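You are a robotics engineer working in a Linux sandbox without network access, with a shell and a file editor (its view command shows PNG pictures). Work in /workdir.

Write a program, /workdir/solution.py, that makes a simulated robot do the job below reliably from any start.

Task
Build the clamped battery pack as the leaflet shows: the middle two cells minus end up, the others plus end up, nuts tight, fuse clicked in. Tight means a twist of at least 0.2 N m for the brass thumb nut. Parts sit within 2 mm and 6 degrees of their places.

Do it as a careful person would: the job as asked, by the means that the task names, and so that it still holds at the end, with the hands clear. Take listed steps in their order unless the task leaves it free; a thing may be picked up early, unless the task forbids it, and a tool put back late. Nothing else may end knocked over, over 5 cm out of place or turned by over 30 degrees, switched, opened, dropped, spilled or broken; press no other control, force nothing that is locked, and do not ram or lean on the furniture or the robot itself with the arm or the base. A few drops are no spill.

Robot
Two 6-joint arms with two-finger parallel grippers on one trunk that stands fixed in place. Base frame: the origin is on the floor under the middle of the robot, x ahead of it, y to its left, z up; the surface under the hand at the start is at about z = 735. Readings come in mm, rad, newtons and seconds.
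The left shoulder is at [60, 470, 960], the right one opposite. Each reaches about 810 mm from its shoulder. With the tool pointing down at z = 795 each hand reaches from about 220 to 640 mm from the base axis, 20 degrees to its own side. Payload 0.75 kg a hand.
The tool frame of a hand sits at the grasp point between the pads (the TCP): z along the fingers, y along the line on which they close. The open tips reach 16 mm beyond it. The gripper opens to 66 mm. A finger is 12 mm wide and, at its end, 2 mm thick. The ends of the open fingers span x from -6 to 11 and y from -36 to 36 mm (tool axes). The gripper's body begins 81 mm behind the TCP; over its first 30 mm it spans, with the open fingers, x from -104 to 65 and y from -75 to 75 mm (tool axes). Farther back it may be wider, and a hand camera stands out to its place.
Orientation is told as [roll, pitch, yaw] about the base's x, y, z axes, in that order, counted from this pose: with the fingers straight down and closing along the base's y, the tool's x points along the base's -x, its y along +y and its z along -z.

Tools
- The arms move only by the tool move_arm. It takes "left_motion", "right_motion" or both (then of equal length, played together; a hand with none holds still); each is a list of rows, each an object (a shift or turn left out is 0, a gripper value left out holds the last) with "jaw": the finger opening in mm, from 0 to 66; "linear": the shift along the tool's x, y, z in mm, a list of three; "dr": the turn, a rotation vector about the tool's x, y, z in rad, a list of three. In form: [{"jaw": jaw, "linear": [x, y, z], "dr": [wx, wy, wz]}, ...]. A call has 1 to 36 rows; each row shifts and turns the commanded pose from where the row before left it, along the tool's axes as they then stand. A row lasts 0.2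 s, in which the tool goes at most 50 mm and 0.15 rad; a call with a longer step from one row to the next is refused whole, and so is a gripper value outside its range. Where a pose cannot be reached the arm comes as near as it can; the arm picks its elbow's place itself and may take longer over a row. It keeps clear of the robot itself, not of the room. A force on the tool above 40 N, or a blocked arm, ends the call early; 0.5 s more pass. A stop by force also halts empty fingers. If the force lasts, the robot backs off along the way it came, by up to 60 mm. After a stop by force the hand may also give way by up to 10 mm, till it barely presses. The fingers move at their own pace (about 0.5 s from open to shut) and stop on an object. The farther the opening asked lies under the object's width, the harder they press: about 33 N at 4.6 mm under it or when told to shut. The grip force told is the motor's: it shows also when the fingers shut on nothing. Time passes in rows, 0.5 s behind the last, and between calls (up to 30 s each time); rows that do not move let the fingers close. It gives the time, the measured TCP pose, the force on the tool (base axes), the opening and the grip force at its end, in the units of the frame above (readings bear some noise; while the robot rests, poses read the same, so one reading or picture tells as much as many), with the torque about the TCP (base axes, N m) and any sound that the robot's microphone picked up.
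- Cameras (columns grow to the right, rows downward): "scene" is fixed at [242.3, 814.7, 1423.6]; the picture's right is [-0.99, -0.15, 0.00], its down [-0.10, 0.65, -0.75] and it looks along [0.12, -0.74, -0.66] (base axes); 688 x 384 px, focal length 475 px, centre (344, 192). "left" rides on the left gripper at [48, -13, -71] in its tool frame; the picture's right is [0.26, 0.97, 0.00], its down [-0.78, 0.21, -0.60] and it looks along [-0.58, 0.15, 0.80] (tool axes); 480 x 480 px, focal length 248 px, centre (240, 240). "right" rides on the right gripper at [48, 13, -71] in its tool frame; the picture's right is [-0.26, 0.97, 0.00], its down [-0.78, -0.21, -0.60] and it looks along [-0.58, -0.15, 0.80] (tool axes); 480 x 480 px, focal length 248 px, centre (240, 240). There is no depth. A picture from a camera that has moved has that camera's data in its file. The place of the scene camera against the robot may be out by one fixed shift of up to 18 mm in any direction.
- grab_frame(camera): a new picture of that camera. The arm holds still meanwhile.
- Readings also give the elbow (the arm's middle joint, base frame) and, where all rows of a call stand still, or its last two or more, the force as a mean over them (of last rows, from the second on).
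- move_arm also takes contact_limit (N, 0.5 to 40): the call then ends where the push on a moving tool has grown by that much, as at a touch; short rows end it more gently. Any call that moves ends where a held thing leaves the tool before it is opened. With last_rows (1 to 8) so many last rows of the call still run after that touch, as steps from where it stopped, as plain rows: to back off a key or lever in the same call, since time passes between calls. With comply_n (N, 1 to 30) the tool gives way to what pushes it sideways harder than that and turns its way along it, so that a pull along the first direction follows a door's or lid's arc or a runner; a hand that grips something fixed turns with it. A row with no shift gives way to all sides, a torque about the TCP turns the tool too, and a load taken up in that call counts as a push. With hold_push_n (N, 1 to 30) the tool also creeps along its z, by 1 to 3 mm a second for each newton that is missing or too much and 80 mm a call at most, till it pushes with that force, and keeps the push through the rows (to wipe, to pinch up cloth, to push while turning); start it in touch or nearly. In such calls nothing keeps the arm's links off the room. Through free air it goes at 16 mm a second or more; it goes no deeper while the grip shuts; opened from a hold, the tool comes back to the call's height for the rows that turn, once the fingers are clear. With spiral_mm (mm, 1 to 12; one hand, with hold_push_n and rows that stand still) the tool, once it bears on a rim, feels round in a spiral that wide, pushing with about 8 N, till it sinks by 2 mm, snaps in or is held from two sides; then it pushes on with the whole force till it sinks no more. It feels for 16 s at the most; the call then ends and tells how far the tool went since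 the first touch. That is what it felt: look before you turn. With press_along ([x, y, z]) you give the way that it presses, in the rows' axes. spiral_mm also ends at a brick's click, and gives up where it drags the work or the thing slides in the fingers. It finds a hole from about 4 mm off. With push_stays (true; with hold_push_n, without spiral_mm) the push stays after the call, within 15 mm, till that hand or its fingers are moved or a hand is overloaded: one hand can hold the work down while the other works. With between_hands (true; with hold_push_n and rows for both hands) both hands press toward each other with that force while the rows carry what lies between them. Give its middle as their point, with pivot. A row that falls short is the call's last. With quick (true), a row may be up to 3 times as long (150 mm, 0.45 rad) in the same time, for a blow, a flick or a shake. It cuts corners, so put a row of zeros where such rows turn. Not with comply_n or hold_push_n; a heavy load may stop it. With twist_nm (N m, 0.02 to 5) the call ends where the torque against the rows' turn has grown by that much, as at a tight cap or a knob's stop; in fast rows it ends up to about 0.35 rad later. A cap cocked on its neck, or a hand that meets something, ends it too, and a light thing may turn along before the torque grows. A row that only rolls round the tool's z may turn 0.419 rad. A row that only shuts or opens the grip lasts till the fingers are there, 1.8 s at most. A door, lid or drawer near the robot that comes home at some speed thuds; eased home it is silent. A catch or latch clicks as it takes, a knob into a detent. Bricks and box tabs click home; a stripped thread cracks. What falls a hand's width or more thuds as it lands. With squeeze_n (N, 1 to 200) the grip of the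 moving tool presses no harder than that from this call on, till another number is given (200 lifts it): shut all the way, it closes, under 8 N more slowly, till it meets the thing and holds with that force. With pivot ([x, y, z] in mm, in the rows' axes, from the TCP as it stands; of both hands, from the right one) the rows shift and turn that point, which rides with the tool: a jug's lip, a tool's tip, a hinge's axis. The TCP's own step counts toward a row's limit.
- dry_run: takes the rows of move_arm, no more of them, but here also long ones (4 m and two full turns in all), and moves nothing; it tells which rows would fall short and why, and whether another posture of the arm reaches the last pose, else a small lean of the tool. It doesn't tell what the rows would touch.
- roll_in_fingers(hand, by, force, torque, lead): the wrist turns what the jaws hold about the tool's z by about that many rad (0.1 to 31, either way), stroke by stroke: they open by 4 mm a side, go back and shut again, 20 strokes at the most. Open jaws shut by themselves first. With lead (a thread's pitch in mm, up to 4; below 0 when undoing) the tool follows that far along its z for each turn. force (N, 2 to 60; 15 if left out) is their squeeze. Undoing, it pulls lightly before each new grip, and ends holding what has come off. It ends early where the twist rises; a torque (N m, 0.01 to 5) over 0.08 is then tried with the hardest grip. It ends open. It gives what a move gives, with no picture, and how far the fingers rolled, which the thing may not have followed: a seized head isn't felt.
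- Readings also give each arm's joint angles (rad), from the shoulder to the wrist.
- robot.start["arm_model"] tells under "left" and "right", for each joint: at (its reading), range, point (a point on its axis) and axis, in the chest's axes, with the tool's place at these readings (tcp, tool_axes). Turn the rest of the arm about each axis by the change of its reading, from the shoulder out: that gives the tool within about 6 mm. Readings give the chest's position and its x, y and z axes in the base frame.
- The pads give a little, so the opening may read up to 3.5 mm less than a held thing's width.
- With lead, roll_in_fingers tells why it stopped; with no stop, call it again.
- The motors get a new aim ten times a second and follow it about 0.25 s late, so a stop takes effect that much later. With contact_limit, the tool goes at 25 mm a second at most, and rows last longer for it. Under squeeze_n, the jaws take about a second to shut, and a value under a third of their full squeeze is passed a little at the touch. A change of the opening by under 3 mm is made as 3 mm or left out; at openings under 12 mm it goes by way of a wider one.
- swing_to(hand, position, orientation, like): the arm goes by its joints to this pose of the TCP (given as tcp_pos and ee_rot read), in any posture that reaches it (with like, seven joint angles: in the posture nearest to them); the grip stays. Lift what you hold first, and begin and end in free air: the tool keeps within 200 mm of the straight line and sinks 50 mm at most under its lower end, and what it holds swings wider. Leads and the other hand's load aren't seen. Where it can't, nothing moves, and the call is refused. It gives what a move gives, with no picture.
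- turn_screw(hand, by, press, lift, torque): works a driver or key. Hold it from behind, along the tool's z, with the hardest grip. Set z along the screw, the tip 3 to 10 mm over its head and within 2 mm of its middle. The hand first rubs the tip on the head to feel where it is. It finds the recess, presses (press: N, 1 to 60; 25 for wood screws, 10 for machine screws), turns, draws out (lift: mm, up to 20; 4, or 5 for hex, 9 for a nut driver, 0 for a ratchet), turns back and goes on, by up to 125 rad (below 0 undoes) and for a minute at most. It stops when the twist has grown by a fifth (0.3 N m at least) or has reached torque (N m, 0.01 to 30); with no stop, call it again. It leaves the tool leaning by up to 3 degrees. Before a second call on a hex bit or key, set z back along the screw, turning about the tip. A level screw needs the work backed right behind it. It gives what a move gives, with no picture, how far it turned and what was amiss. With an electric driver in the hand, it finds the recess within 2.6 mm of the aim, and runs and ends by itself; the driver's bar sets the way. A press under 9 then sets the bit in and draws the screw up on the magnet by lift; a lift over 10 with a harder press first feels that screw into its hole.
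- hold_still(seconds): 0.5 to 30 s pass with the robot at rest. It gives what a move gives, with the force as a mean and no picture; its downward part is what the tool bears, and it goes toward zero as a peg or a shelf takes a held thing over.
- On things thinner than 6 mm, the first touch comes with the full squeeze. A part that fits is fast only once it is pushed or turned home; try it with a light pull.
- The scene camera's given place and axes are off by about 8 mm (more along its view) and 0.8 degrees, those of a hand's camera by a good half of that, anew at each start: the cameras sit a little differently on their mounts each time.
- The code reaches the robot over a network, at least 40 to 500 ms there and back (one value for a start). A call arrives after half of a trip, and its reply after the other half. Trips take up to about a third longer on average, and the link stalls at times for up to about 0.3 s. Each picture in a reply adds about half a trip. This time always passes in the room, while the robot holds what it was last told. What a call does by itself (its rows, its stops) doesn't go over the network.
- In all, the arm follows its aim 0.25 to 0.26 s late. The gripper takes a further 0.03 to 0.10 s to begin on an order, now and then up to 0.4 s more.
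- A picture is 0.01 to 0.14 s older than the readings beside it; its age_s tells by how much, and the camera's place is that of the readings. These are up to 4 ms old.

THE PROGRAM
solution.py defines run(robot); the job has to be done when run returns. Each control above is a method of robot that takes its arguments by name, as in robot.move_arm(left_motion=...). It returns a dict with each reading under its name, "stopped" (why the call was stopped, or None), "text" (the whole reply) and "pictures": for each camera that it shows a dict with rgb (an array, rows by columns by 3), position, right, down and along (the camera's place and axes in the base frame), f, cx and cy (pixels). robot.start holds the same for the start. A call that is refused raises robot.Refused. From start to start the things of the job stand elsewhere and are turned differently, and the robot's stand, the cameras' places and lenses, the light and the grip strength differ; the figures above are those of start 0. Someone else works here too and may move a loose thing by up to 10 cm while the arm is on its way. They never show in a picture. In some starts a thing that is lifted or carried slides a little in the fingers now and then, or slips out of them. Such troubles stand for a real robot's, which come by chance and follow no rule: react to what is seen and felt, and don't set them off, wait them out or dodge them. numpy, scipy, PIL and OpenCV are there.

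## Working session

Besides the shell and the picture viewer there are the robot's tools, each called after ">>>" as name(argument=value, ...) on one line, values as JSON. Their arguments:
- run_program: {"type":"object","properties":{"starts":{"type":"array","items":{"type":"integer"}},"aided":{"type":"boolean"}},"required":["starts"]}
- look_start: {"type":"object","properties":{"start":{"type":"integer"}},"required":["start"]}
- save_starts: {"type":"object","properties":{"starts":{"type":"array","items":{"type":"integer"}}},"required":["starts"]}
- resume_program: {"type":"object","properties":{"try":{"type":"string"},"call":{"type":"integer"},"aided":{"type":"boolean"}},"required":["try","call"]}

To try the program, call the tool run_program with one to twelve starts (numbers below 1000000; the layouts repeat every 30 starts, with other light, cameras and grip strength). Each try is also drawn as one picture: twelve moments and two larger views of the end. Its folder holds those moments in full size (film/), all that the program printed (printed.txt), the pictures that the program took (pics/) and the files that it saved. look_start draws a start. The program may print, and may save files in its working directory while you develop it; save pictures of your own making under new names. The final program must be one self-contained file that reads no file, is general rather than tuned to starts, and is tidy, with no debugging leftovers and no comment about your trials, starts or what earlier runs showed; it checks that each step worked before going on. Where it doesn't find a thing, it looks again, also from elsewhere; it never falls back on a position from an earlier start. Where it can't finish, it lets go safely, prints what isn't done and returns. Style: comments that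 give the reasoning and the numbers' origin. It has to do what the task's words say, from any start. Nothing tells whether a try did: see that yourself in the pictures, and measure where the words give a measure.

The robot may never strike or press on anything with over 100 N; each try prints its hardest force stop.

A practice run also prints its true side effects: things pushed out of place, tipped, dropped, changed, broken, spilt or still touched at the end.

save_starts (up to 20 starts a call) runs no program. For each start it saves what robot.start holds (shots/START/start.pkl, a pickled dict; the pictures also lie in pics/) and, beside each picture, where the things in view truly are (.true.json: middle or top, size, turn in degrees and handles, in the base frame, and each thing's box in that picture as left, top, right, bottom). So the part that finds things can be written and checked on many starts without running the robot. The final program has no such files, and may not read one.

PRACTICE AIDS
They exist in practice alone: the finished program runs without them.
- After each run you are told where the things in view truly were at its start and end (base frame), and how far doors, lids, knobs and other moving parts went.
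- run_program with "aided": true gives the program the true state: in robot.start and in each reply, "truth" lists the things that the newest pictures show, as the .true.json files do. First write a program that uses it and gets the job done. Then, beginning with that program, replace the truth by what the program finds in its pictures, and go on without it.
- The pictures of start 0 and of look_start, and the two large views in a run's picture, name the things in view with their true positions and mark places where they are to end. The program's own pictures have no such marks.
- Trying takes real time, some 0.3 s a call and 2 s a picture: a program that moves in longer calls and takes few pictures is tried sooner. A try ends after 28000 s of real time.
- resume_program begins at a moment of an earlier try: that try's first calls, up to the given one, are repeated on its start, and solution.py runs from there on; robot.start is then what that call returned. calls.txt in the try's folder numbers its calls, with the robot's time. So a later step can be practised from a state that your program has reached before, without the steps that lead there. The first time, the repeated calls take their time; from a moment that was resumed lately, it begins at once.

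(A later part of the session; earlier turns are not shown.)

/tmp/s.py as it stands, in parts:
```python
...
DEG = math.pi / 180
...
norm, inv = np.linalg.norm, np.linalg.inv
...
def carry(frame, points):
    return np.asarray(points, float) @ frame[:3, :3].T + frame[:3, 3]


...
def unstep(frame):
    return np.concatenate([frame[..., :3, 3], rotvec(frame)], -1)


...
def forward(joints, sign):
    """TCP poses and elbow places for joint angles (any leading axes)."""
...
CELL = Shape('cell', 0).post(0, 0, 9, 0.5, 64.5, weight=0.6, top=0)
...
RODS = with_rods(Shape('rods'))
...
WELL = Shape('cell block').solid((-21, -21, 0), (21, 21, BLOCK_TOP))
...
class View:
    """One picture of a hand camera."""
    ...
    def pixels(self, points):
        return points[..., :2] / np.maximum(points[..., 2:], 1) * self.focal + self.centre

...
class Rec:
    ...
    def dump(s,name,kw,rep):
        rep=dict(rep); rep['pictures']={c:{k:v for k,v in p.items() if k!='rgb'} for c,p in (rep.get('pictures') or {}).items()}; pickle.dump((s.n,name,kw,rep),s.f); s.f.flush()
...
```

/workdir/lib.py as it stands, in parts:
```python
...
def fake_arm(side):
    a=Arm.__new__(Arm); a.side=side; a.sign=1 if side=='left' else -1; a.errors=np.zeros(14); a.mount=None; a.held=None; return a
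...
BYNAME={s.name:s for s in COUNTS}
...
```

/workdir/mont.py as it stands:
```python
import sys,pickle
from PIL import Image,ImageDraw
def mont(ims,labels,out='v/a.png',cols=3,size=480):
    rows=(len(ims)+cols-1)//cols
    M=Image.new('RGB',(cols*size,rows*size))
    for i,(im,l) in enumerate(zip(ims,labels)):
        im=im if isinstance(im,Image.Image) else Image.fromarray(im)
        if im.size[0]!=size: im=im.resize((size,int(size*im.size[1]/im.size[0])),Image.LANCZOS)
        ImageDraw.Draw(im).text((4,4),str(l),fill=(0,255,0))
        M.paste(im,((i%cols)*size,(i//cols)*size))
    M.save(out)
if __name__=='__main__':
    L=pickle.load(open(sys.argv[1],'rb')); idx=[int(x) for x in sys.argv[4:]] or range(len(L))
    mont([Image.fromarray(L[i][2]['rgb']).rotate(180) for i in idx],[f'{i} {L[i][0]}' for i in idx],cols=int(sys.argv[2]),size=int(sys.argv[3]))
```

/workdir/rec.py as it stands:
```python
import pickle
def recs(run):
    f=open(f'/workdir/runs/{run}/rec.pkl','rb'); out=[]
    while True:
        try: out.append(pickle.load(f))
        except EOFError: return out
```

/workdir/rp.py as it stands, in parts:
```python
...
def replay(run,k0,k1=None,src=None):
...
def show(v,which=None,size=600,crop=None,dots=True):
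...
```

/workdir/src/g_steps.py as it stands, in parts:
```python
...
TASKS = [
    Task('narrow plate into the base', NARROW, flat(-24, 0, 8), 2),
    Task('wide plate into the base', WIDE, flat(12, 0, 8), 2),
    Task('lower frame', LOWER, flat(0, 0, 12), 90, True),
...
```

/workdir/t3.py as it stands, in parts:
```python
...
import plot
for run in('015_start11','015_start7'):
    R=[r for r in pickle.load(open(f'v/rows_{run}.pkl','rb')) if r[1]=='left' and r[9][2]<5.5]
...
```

```bash
cd /workdir && cat > t4.py <<'E'
from lib import *
L=pickle.load(open('runs/016_start11/log.pkl','rb'))
np.set_printoptions(formatter={'float':lambda x:'%5.1f'%x})
p=None
for i,(t,q,c) in enumerate(L[:len(L)//2]):
    if not(t=='home' and i>60): print('%6s'%t,'e',(q-c)*1e3,'dq',(q-p)*1e3 if p is not None else '',(forward(q,1)[0]-forward(c,1)[0])[:3,3])
    p=q
E
python3 t4.py
```

```text
  home e [ -1.3  11.5 -12.3   0.0  13.2   4.3] dq  [  0.4   0.6  -2.5]
  zero e [ -1.3  12.0 -12.0   0.0  12.8   4.3] dq [ -0.0   0.5   0.3   0.0  -0.4  -0.0] [  0.4   0.6  -2.9]
  zero e [ -1.3  12.2 -11.4  -0.0  12.4   4.3] dq [ -0.1   0.3   0.6  -0.0  -0.4  -0.0] [  0.4   0.7  -3.2]
  zero e [ -1.1  12.0  -9.8  -0.1  11.0   4.4] dq [  0.2  -0.2   1.6  -0.1  -1.4   0.1] [  0.3   0.8  -3.6]
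  zero e [ -1.4  13.2 -10.4  -0.5  11.2   4.2] dq [ -0.3   1.1  -0.5  -0.3   0.2  -0.1] [  0.5   0.8  -4.1]
  zero e [ -2.3  14.3 -11.1   1.1  11.9   3.7] dq [ -0.9   1.1  -0.7   1.5   0.7  -0.5] [  0.7   1.0  -4.4]
 zero8 e [ -2.1  14.6 -10.0   0.7  11.8   3.9] dq [  0.3   0.3   1.1  -0.3  -0.1   0.1] [  0.5   1.1  -4.9]
 zero8 e [ -1.8  16.0 -10.2   0.1  11.5   4.0] dq [  0.3   1.4  -0.2  -0.7  -0.3   0.1] [  0.5   1.1  -5.6]
 zero8 e [ -2.1  16.3  -9.3   1.2  11.2   3.8] dq [ -0.3   0.3   0.8   1.2  -0.3  -0.2] [  0.4   1.2  -6.1]
   d.2 e [ -1.7  16.3  -4.9  -0.2   3.5   1.1] dq [  0.4   0.1   4.9  -1.4  -8.3  -3.7] [  0.7   0.7  -7.4]
   d.2 e [ -1.8  16.0  -2.4   0.1   3.3   1.5] dq [ -0.1  -0.2   3.1   0.3  -0.8  -0.6] [  0.4   1.2  -8.0]
   d.2 e [ -1.8  16.1  -2.3   0.2   3.7   2.5] dq [  0.0   0.2   0.6   0.0  -0.2   0.0] [  0.3   1.3  -8.0]
   d.2 e [ -1.2  16.1  -2.5   0.2   4.1   3.3] dq [  0.6   0.1   0.3  -0.0  -0.2  -0.2] [  0.0   1.2  -8.0]
   d.2 e [ -1.1  16.0  -2.1  -0.3   4.5   4.4] dq [  0.1  -0.1   0.9  -0.4  -0.3   0.1] [ -0.0   1.3  -8.0]
   d.2 e [ -1.1  16.0  -2.3  -0.3   4.9   5.4] dq [ -0.1   0.1   0.4  -0.0  -0.1  -0.0] [ -0.0   1.4  -8.0]
   d.2 e [ -1.0  15.9  -2.0  -0.2   4.5   6.4] dq [  0.1  -0.0   0.8   0.1  -1.0   0.0] [ -0.1   1.3  -8.0]
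   d.2 e [ -0.9  15.9  -2.1  -1.1   5.0   3.5] dq [  0.2   0.1   0.4  -0.9  -0.1  -3.9] [ -0.0   1.4  -8.0]
   d.2 e [ -0.7  15.7  -1.6  -1.5   5.5   4.6] dq [  0.2  -0.1   1.1  -0.4  -0.1   0.1] [ -0.1   1.6  -8.0]
   d.2 e [ -0.8  15.8  -1.7  -1.1   4.5   5.6] dq [ -0.1   0.2   0.4   0.5  -1.6  -0.1] [ -0.0   1.4  -8.1]
   d.2 e [ -0.9  16.1  -1.8  -1.2   4.5   6.5] dq [ -0.1   0.3   0.5  -0.1  -0.6  -0.0] [  0.0   1.4  -8.2]
   d.2 e [ -0.6  16.2  -0.9   0.3   2.4   1.6] dq [  0.3   0.2   1.4   1.5  -2.6  -5.9] [ -0.3   1.0  -8.5]
   d.2 e [ -0.9  16.2  -1.2   1.7   3.1   1.4] dq [ -0.3   0.1   0.2   1.4   0.1  -1.2] [ -0.4   1.0  -8.4]
   d.2 e [ -0.8  17.4  -3.3   1.5   4.5   2.5] dq [  0.2   1.3  -1.5  -0.3   0.7   0.1] [ -0.4   0.9  -8.5]
   d.2 e [ -0.8  17.4  -3.0   1.4   4.6   3.5] dq [ -0.1   0.0   0.8  -0.0  -0.4  -0.0] [ -0.4   1.0  -8.5]
   d.2 e [ -0.4  17.3   1.3   0.1   2.5   0.7] dq [  0.4   0.0   4.8  -1.3  -2.8  -3.7] [ -0.6   1.5  -9.8]
   d.2 e [ -0.4  17.3   0.9   0.1   2.9   1.7] dq [  0.0   0.1   0.1  -0.0  -0.1   0.0] [ -0.6   1.5  -9.7]
   d.2 e [ -0.5  17.2   1.1   0.4   3.3   2.6] dq [ -0.1  -0.0   0.7   0.3  -0.2  -0.1] [ -0.7   1.6  -9.7]
   d.2 e [ -0.5  17.2   0.7   0.4   3.8   3.6] dq [  0.0   0.1   0.1  -0.0  -0.1   0.0] [ -0.7   1.6  -9.5]
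   d.2 e [ -0.5  17.2   0.3   0.4   4.2   4.6] dq [  0.0   0.1   0.1  -0.0  -0.1   0.0] [ -0.7   1.6  -9.4]
  home e [ -0.6  18.6  -1.0  -0.5   0.7   3.6] dq [ -0.1  -0.2 -11.7  -0.9   8.5  19.0] [  0.0   0.9  -9.8]
    d1 e [ -0.4  18.5   1.7  -0.3  -1.8   6.7] dq [  0.2   0.3   5.4   0.2  -5.5   0.1] [ -0.2   0.9 -10.5]
    d1 e [ -0.5  18.0   0.2   2.0   0.3   2.6] dq [ -0.0  -0.1   1.1   2.3  -1.0  -7.1] [ -0.6   0.7  -9.8]
    d1 e [ -0.5  17.7   2.2   1.8   1.1   0.6] dq [ -0.0   0.2   4.6  -0.2  -2.1  -5.0] [ -0.9   1.3 -10.3]
    d1 e [ -0.7  17.3   0.6   1.9   1.0   2.5] dq [ -0.2   0.0   0.9   0.2  -3.1  -1.1] [ -0.6   1.0  -9.6]
    d1 e [ -0.3  17.0  -1.7   1.3   3.7   5.7] dq [  0.4   0.2   0.2  -0.7  -0.3   0.2] [ -0.6   1.0  -8.7]
    d1 e [ -0.6  16.4   0.7  -0.1   3.5   3.6] dq [ -0.3  -0.2   4.9  -1.4  -3.1  -5.1] [ -0.5   1.6  -9.1]
    d1 e [ -0.6  16.0  -1.4  -0.1   6.4   6.6] dq [  0.0   0.1   0.4   0.0  -0.1   0.0] [ -0.6   1.7  -8.3]
    d1 e [ -0.4  15.6  -2.6  -1.5   5.7   6.8] dq [  0.2   0.0   1.2  -1.4  -3.6  -2.8] [ -0.2   1.4  -7.7]
    d1 e [ -0.4  15.2  -4.8  -1.5   8.4   9.8] dq [ -0.0   0.2   0.3   0.0  -0.3   0.0] [ -0.2   1.4  -6.8]
    d1 e [ -0.6  14.9  -6.1   1.4   6.8  -5.0] dq [ -0.2   0.2   1.2   2.9  -4.5 -17.8] [ -0.3   0.7  -6.3]
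    d1 e [ -0.8  14.3  -4.4   1.3   4.3  -2.0] dq [ -0.1  -0.1   4.1  -0.1  -5.4  -0.1] [ -0.2   0.6  -6.5]
    d1 e [ -0.9  13.9  -6.1   1.2   7.1   0.9] dq [ -0.1   0.1   0.6  -0.1  -0.1  -0.1] [ -0.2   0.8  -5.8]
    d1 e [ -0.8  13.4  -3.1   1.2   6.5   4.4] dq [  0.1   0.0   5.4  -0.0  -3.5   0.5] [ -0.5   1.2  -6.4]
    d1 e [ -0.7  13.2   7.4   0.3  -0.2   3.5] dq [  0.1   0.3  12.9  -0.9  -9.6  -3.9] [ -1.0   2.3  -9.4]
    d1 e [ -0.5  12.7   5.6  -0.4   0.3   6.7] dq [  0.2   0.1   0.5  -0.7  -2.4   0.1] [ -0.8   2.0  -8.6]
    d1 e [ -0.8  12.0   4.5  -0.1   0.4   7.0] dq [ -0.3  -0.1   1.2   0.3  -2.7  -2.6] [ -0.6   1.9  -7.9]
  home e [ -0.7  19.6   2.1  -1.5   6.2   6.1] dq [  0.1  -0.2 -41.8  -1.4  53.0  47.1] [ -0.7   2.6 -11.2]
    d3 e [ -0.6  18.7   4.7  -1.5   4.6   2.6] dq [  0.1   0.3  10.5  -0.0 -10.7 -13.5] [ -0.9   2.8 -11.5]
    d3 e [ -0.5  17.3  -2.3  -1.5  10.1   5.7] dq [  0.0  -0.1   0.5  -0.0  -3.4  -7.0] [ -0.7   2.3  -8.7]
    d3 e [ -0.7  15.7   3.6   0.1   1.9   5.6] dq [ -0.1  -0.1  13.3   1.7 -17.1 -10.1] [ -0.7   2.0  -9.6]
    d3 e [ -0.6  14.4   1.2   1.5   2.8   6.5] dq [  0.0   0.2   4.8   1.4  -7.9  -9.0] [ -0.8   1.4  -8.1]
    d3 e [  0.0  13.2  -2.4  -0.3   5.7   5.4] dq [  0.7   0.5   3.5  -1.8  -5.8 -11.1] [ -0.6   1.2  -6.5]
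    d3 e [ -0.6  11.7  -3.9   1.2   6.4  -1.4] dq [ -0.6   0.3   5.3   1.4  -8.0 -16.9] [ -0.5   0.9  -5.2]
    d3 e [ -0.2   9.8   8.6   1.1  -3.6   4.7] dq [  0.3   0.0  19.2  -0.1 -18.5  -3.8] [ -1.1   1.7  -7.9]
    d3 e [ -0.5   9.5   2.5   0.0   1.2   7.7] dq [ -0.3   1.6   0.3  -1.1  -3.7  -7.1] [ -0.5   1.4  -5.9]
    d3 e [ -0.4  10.8  -3.0  -1.8   9.4   8.9] dq [  0.2   3.5   0.8  -1.8  -0.2  -8.8] [ -0.5   1.9  -5.0]
    d3 e [ -0.8   9.0  -1.6   1.0   3.3   1.5] dq [ -0.4   0.4   7.4   2.9 -14.4 -17.4] [ -0.3   0.9  -4.4]
    d3 e [ -0.6   9.6  -5.9   1.5   8.7   2.5] dq [  0.2   2.8   1.7   0.4  -2.7  -9.0] [ -0.4   0.9  -3.5]
    d3 e [ -0.8  12.4 -10.8  -3.6  12.0  10.9] dq [ -0.2   5.2   0.8  -5.1  -4.9  -1.6] [  0.7   1.1  -3.6]
  home e [ -1.3  34.1  -6.8  -0.4  10.2   0.2] dq [ -0.5  -0.2 -77.0   3.2 101.0 109.3] [ -0.4   2.2 -16.5]
  1x12 e [ -1.4  28.4 -10.9  -0.0  11.2  -1.8] dq [ -0.1  -0.1  26.0   0.4 -34.6 -38.0] [  0.0   1.5 -12.2]
  1x12 e [ -0.7  27.0  11.6  -0.4  -3.6   8.0] dq [  0.7   0.0  30.4  -1.4 -37.0 -34.0] [ -1.4   3.4 -18.0]
  1x12 e [ -0.6  26.4  -1.3   0.1   1.7   3.6] dq [  0.1  -0.3  36.8  -0.1 -42.4 -34.9] [ -0.5   1.5 -13.9]
  1x12 e [ -0.6  26.1   4.2   2.5   4.0   3.4] dq [ -0.2  -0.1  35.3   0.4 -37.9 -35.1] [ -1.8   2.8 -15.4]
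  1x12 e [ -0.8  25.8   4.8   1.5   2.0   7.3] dq [  0.0   0.1  41.6   0.3 -44.6 -33.0] [ -1.4   2.7 -15.4]
  1x12 e [ -2.0  25.2   0.6   1.1   4.0   1.8] dq [  0.1   0.1  29.2   0.2 -34.3 -34.9] [ -0.5   2.5 -13.8]
   4x3 e [ -0.8  23.2   2.8   2.1   3.4   3.3] dq [  0.5   0.2  31.1   1.1 -33.3 -39.8] [ -1.3   2.3 -13.4]
   4x3 e [ -0.8  23.1  -4.7   1.7   8.2   2.9] dq [ -0.1  -0.1  25.6   0.3 -30.1 -33.6] [ -0.8   1.6 -11.1]
   4x3 e [  0.3  22.1   2.4  -1.3   4.0   0.6] dq [  0.9  -0.7  27.5  -2.1 -36.5 -37.9] [ -1.2   2.3 -12.7]
   4x3 e [  0.4  22.0  -1.0  -1.6   2.4   3.2] dq [  0.1  -0.2  43.9   0.3 -48.8 -31.9] [ -0.7   1.3 -11.6]
   4x3 e [  0.2  22.0  -0.9   0.0   7.0   2.9] dq [ -0.5   0.2  21.5  -0.1 -30.3 -38.2] [ -1.3   2.1 -11.7]
   4x3 e [  1.6  22.2  -6.0  -1.3   8.5   1.3] dq [  0.3   0.2  26.1  -0.7 -32.1 -46.2] [ -1.3   1.0 -10.2]
  12x1 e [  0.6  21.9  -8.4  -2.7  11.6   7.4] dq [ -0.9   0.2  33.6  -2.2 -35.6 -31.3] [ -0.6   1.5  -9.4]
  12x1 e [ -0.7  20.7 -10.1  -0.7  11.1   5.6] dq [ -0.1  -0.2  22.5  -1.7 -28.9 -32.9] [ -0.0   1.1  -8.2]
  12x1 e [ -1.7  21.4  -4.3  -1.7   5.3   8.6] dq [  0.3   0.3  30.4  -1.6 -35.5 -25.2] [  0.5   1.7 -10.3]
  12x1 e [ -0.6  20.5   2.1  -2.5  -1.6   8.7] dq [ -0.2   0.2  35.6   0.3 -44.2 -29.0] [  0.0   1.6 -11.8]
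  12x1 e [ -0.3  20.2   3.7  -2.8   0.5   7.9] dq [  0.1  -0.2  38.1  -0.6 -41.4 -32.9] [ -0.4   2.2 -12.1]
  12x1 e [ -0.1  19.0  10.8  -2.2  -2.9   1.4] dq [  0.0   0.2  40.8  -0.1 -42.5 -40.4] [ -1.1   2.9 -13.5]
30x0.4 e [  0.2  18.9  12.0  -2.3  -2.0   3.1] dq [  0.4  -0.1  42.9  -0.4 -42.1 -35.7] [ -1.5   3.2 -13.8]
30x0.4 e [  0.3  18.9  -5.2  -2.4   8.9   5.2] dq [  0.1   0.1  37.2  -1.3 -37.3 -36.9] [ -0.5   1.6  -8.7]
30x0.4 e [  0.1  19.0  -5.2  -0.6   8.9   1.5] dq [ -0.1   0.4  23.5   1.5 -30.7 -42.1] [ -0.8   1.4  -8.8]
30x0.4 e [  0.4  18.9  -0.6   0.3   5.7   3.1] dq [  0.5   0.0  41.4   1.1 -44.7 -34.8] [ -1.3   1.6 -10.1]
30x0.4 e [ -0.0  18.8   8.1  -0.4  -0.7   1.9] dq [  0.0  -0.5  46.3  -1.3 -43.3 -35.9] [ -1.4   2.5 -12.6]
30x0.4 e [ -0.5  18.9  12.9  -0.6  -5.5   3.7] dq [  1.5  -0.3  43.0  -1.2 -46.5 -31.2] [ -1.2   2.9 -14.1]
```

```bash
cd /workdir && python3 -c "
import json,glob
f=sorted(glob.glob('shots/7/pics/*.true.json'))[0]; d=json.load(open(f)); d=d if isinstance(d,list) else d.get('things',d); print(f); print(json.dumps(d)[:1500])
import pickle
D=pickle.load(open('runs/010_start7/log.pkl','rb')); print([d['truth'] for d in D if d.get('truth')][3][:3])
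"; export OMP_NUM_THREADS=1 OPENBLAS_NUM_THREADS=1; cat > t1.py <<'E'
from rp import *
G,job,V=replay('015_start11',0,2)
mont([show(V[n],size=520,crop=0) for n in (72,75,84,97,103)],(72,75,84,97,103),'v/a.png',3,520)
E
python3 t1.py
```

```text
shots/7/pics/000_left.true.json
[{"name": "pack base", "centre": [331.0, 158.0, 786.0], "size": [124.0, 58.0, 102.0], "yaw": -177.0, "tilt": 0, "foot_top_z": [735.0, 837.0], "box": [65, 46, 143, 165]}, {"name": "narrow copper plate", "centre": [315.0, 514.0, 749.0], "size": [21.0, 46.0, 4.0], "yaw": -102.0, "tilt": 0, "foot_top_z": [747.0, 751.0], "box": [351, 112, 381, 148]}, {"name": "wide copper plate", "centre": [305.0, 465.0, 749.0], "size": [45.0, 46.0, 4.0], "yaw": -102.0, "tilt": 0, "foot_top_z": [747.0, 751.0], "box": [315, 95, 359, 140]}, {"name": "wide copper plate", "centre": [291.0, 399.0, 749.0], "size": [45.0, 46.0, 4.0], "yaw": -102.0, "tilt": 0, "foot_top_z": [747.0, 751.0], "box": [273, 75, 316, 123]}, {"name": "narrow copper plate", "centre": [280.0, 346.0, 749.0], "size": [21.0, 46.0, 4.0], "yaw": -102.0, "tilt": 0, "foot_top_z": [747.0, 751.0], "box": [244, 62, 271, 106]}, {"name": "lower cell frame", "centre": [409.0, 381.0, 741.0], "size": [124.0, 56.0, 12.0], "yaw": 106.0, "tilt": 0, "foot_top_z": [735.0, 747.0], "box": [224, 156, 303, 201]}, {"name": "pack cell", "centre": [294.0, 41.0, 771.0], "size": [18.0, 18.0, 65.0], "yaw": -62.0, "tilt": 0, "foot_top_z": [739.0, 804.0], "box": [0, 47, 13, 66]}, {"name": "pack cell", "centre": [351.0, 24.0, 771.0], "size": [18.0, 18.0, 65.0], "yaw": -62.0, "tilt": 0, "foot_top_z": [739.0, 804.0], "box": [0, 105, 14, 118]}, {"name": "pack cell", "centre": [333.0, -33.0, 771.0], "size": [18.0, 18.0, 65.0], "yaw": -62.0, "tilt": 180, "foot_top_z":
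[{'name': 'pack base', 'centre': [331.0, 158.0, 786.0], 'size': [124.0, 58.0, 102.0], 'yaw': -177.0, 'tilt': 0, 'foot_top_z': [735.0, 837.0]}, {'name': 'narrow copper plate', 'centre': [315.0, 514.0, 749.0], 'size': [21.0, 46.0, 4.0], 'yaw': -102.0, 'tilt': 0, 'foot_top_z': [747.0, 751.0]}, {'name': 'wide copper plate', 'centre': [305.0, 465.0, 749.0], 'size': [45.0, 46.0, 4.0], 'yaw': -102.0, 'tilt': 0, 'foot_top_z': [747.0, 751.0]}]
```

View /workdir/v/a.png

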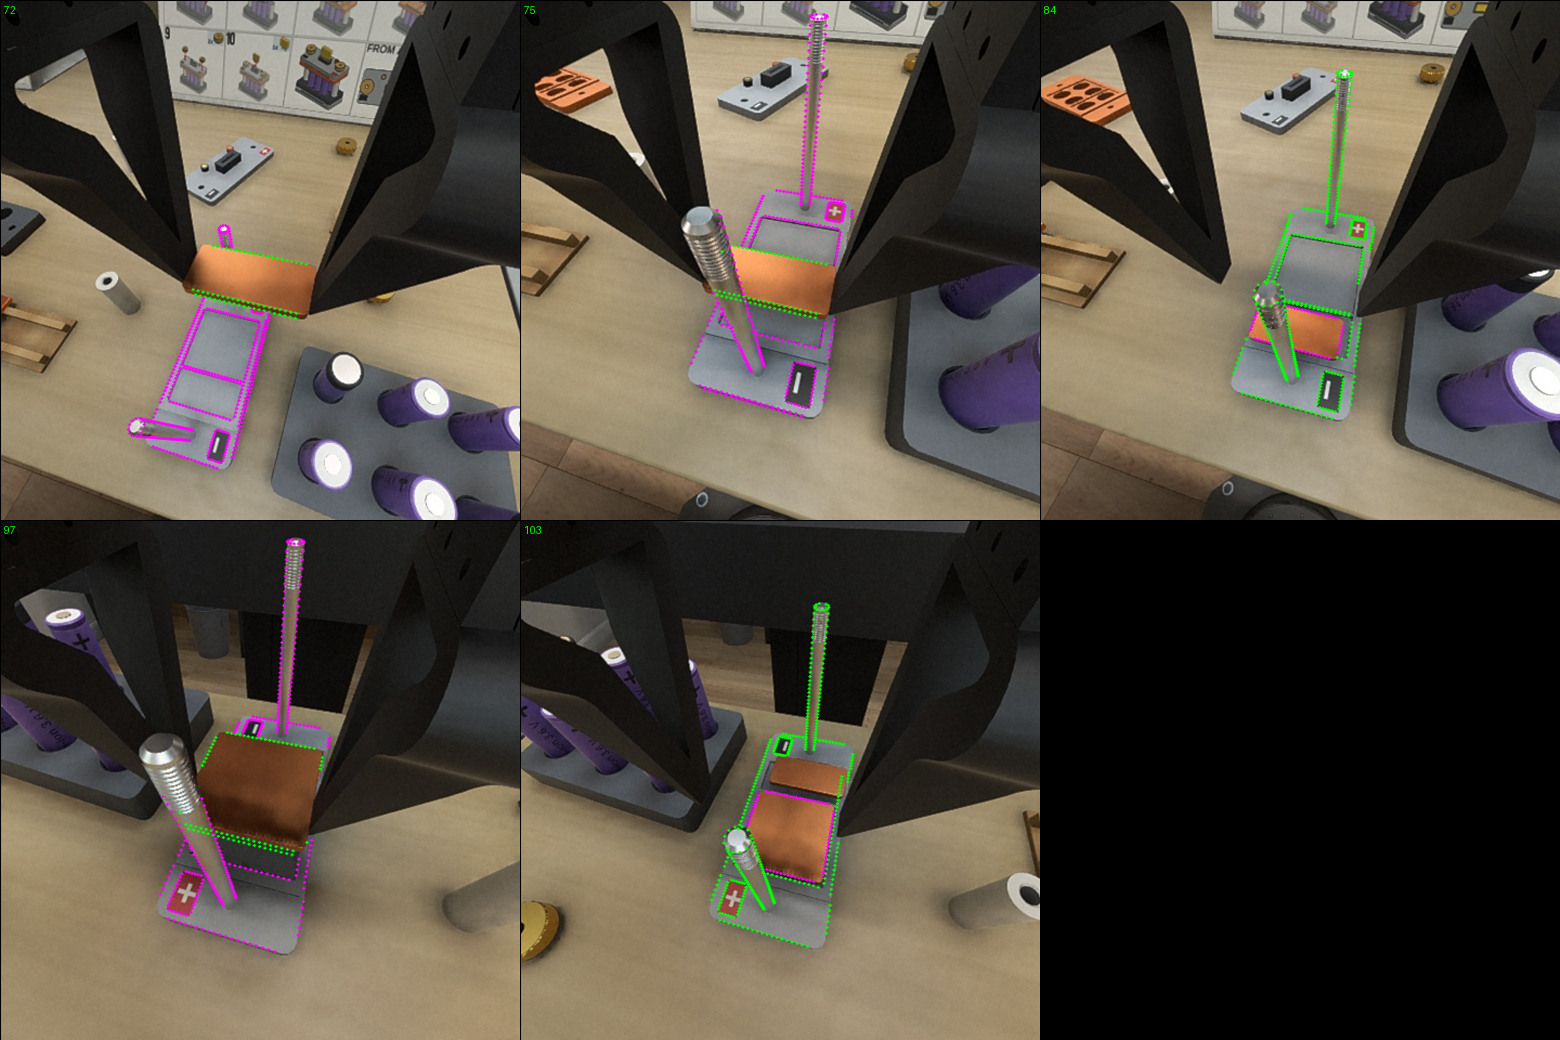

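```bash
cd /workdir && export OMP_NUM_THREADS=1 OPENBLAS_NUM_THREADS=1; cat > t1.py <<'E'
from rp import *
G,job,V=replay('015_start7',0,10)
pickle.dump({n:dict(rgb=v.rgb,f=v.focal,c=v.centre,joints=v.joints,jaw=v.jaw,err=v.arm.errors,mount=v.arm.mount,side=v.arm.side,held=v.held and (v.held[0].name,v.held[1]),drawn=[(s.name,f and f.place,[(o.name,p) for o,p in b]) for s,f,b in getattr(v,'drawn',[])]) for n,v in V.items()},open('v/V7.pkl','wb'))
print(list(V))
mont([show(V[55],['narrow plate'],520,dots=False),show(V[70],['wide plate'],520),show(V[182],['cell'],520),show(V[184],['cell'],520),show(V[178],['cell'],520),show(V[257],['sleeve'],520)],[55,70,182,184,178,257],'v/a.png',3,520)
E
python3 t1.py
```

```text
ended Trouble('it has jammed')
[49, 53, 55, 58, 62, 65, 70, 72, 75, 83, 86, 90, 92, 95, 114, 117, 121, 123, 126, 134, 137, 141, 143, 146, 156, 159, 163, 165, 168, 175, 178, 182, 184, 187, 197, 200, 206, 208, 211, 221, 224, 228, 230, 233, 242, 245, 252, 254, 257]
```

View /workdir/v/a.png

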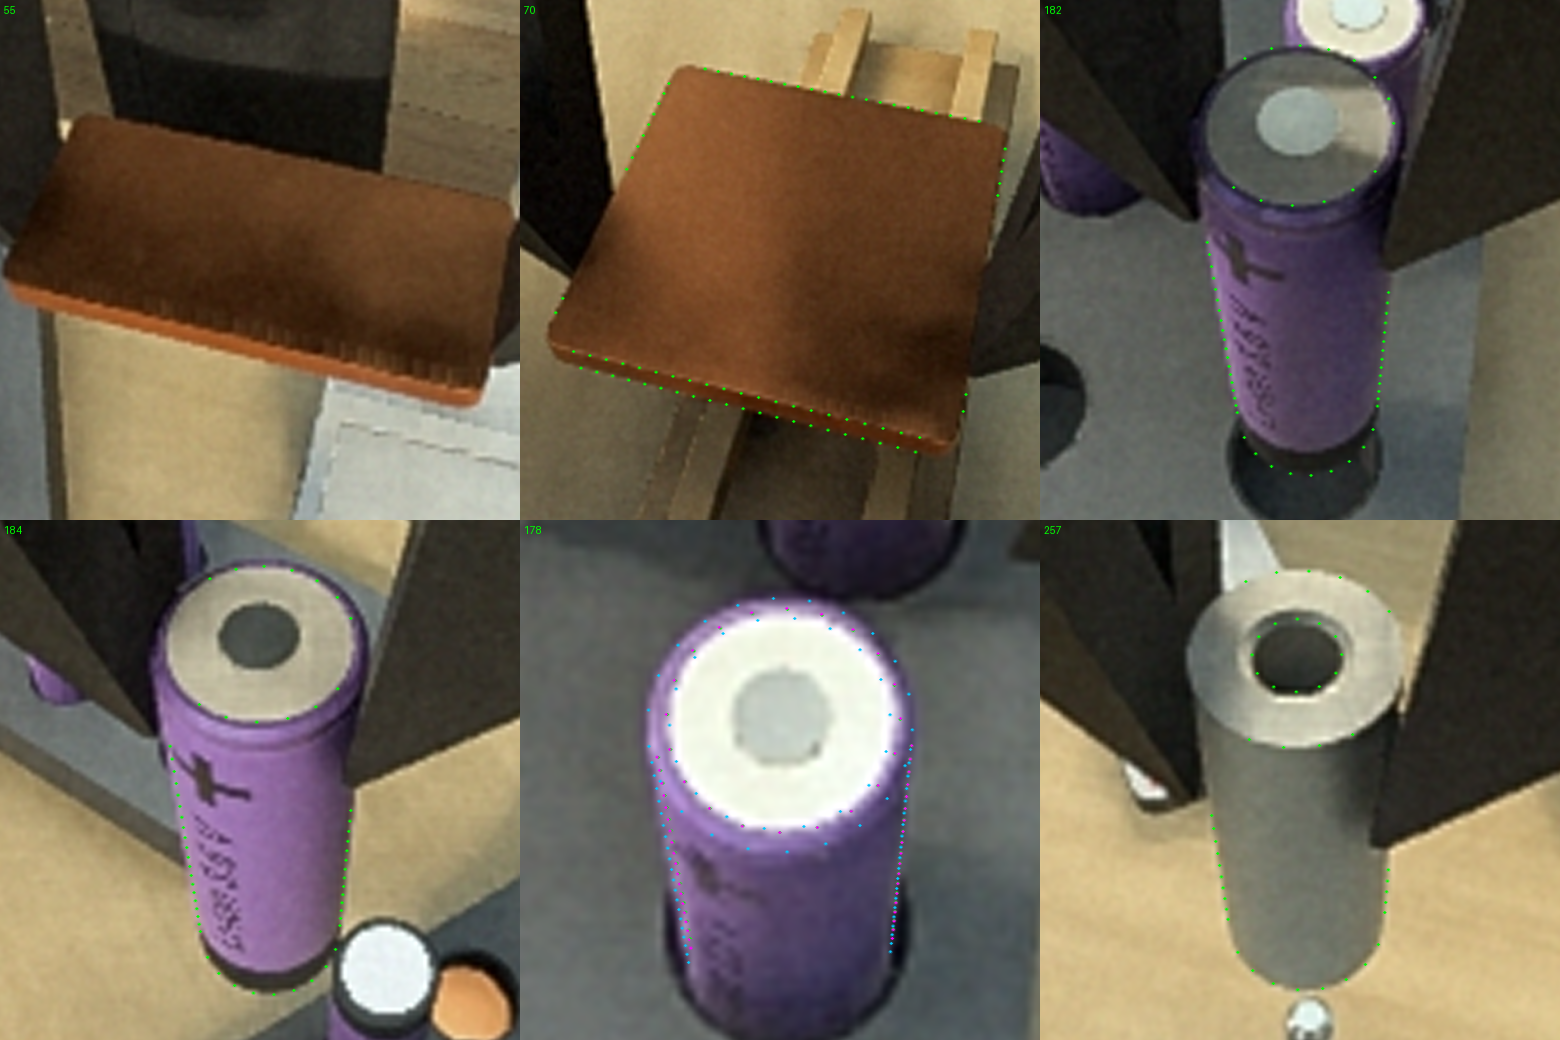

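```bash
cd /workdir && export OMP_NUM_THREADS=1 OPENBLAS_NUM_THREADS=1; cat >> rp.py <<'E'
def keep(run,V): pickle.dump({n:dict(rgb=v.rgb,f=v.focal,c=v.centre,joints=v.joints,jaw=v.jaw,err=v.arm.errors,mount=v.arm.mount,wood=v.arm.wood,side=v.arm.side,held=v.held and (v.held[0].name,v.held[1]),drawn=[(s.name,f and f.place,[(o.name,p) for o,p in b]) for s,f,b in getattr(v,'drawn',[])]) for n,v in V.items()},open(f'/workdir/v/V_{run}.pkl','wb'))
E
cat >> lib.py <<'E'
BYNAME.update({'rods':RODS,'cell block':WELL})
def views(run):
    out={}
    for n,d in pickle.load(open(f'/workdir/v/V_{run}.pkl','rb')).items():
        a=fake_arm(d['side']); a.errors,a.mount,a.wood,a.joints,a.jaw=d['err'],d['mount'],d['wood'],d['joints'],d['jaw']
        v=out[n]=View(dict(rgb=d['rgb'],f=d['f'],cx=d['c'][0]+.5,cy=d['c'][1]+.5),a); v.held=d['held'] and (BYNAME[d['held'][0]],d['held'][1])
        v.old=[(BYNAME[s],p,[(BYNAME[o],q) for o,q in b]) for s,p,b in d['drawn'] if p is not None]
    return out
def six(T): v=unstep(T); return np.r_[v[:3],v[3:]/DEG]
E
for s in 7 11; do python3 -c "
from rp import *
G,job,V=replay('015_start$s',0,10); keep('015_start$s',V)" & done; wait
cat > t5.py <<'E'
from lib import *
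ims=[];L=[]
for run in('015_start7','015_start11'):
    V=views(run)
    for n,v in V.items():
        if v.held and v.held[0] is CELL and len(ims)<12 and n%2:
            T=v.old[0][1]; up=carry(T,[[0,0,0],[0,0,65]]); c=v.pixels(up[norm(up,axis=1).argmin()]); lo=c-36
            im=cv2.warpAffine(v.rgb,np.array([[-1,0,lo[0]+72],[0,-1,lo[1]+72]])*(390/72),(390,390),flags=cv2.INTER_CUBIC); ims.append(im); L.append(n)
mont(ims,L,'v/a.png',4,390)
E
python3 t5.py
```

```text
ended Trouble('it has jammed')
ended Trouble('it has jammed')
```

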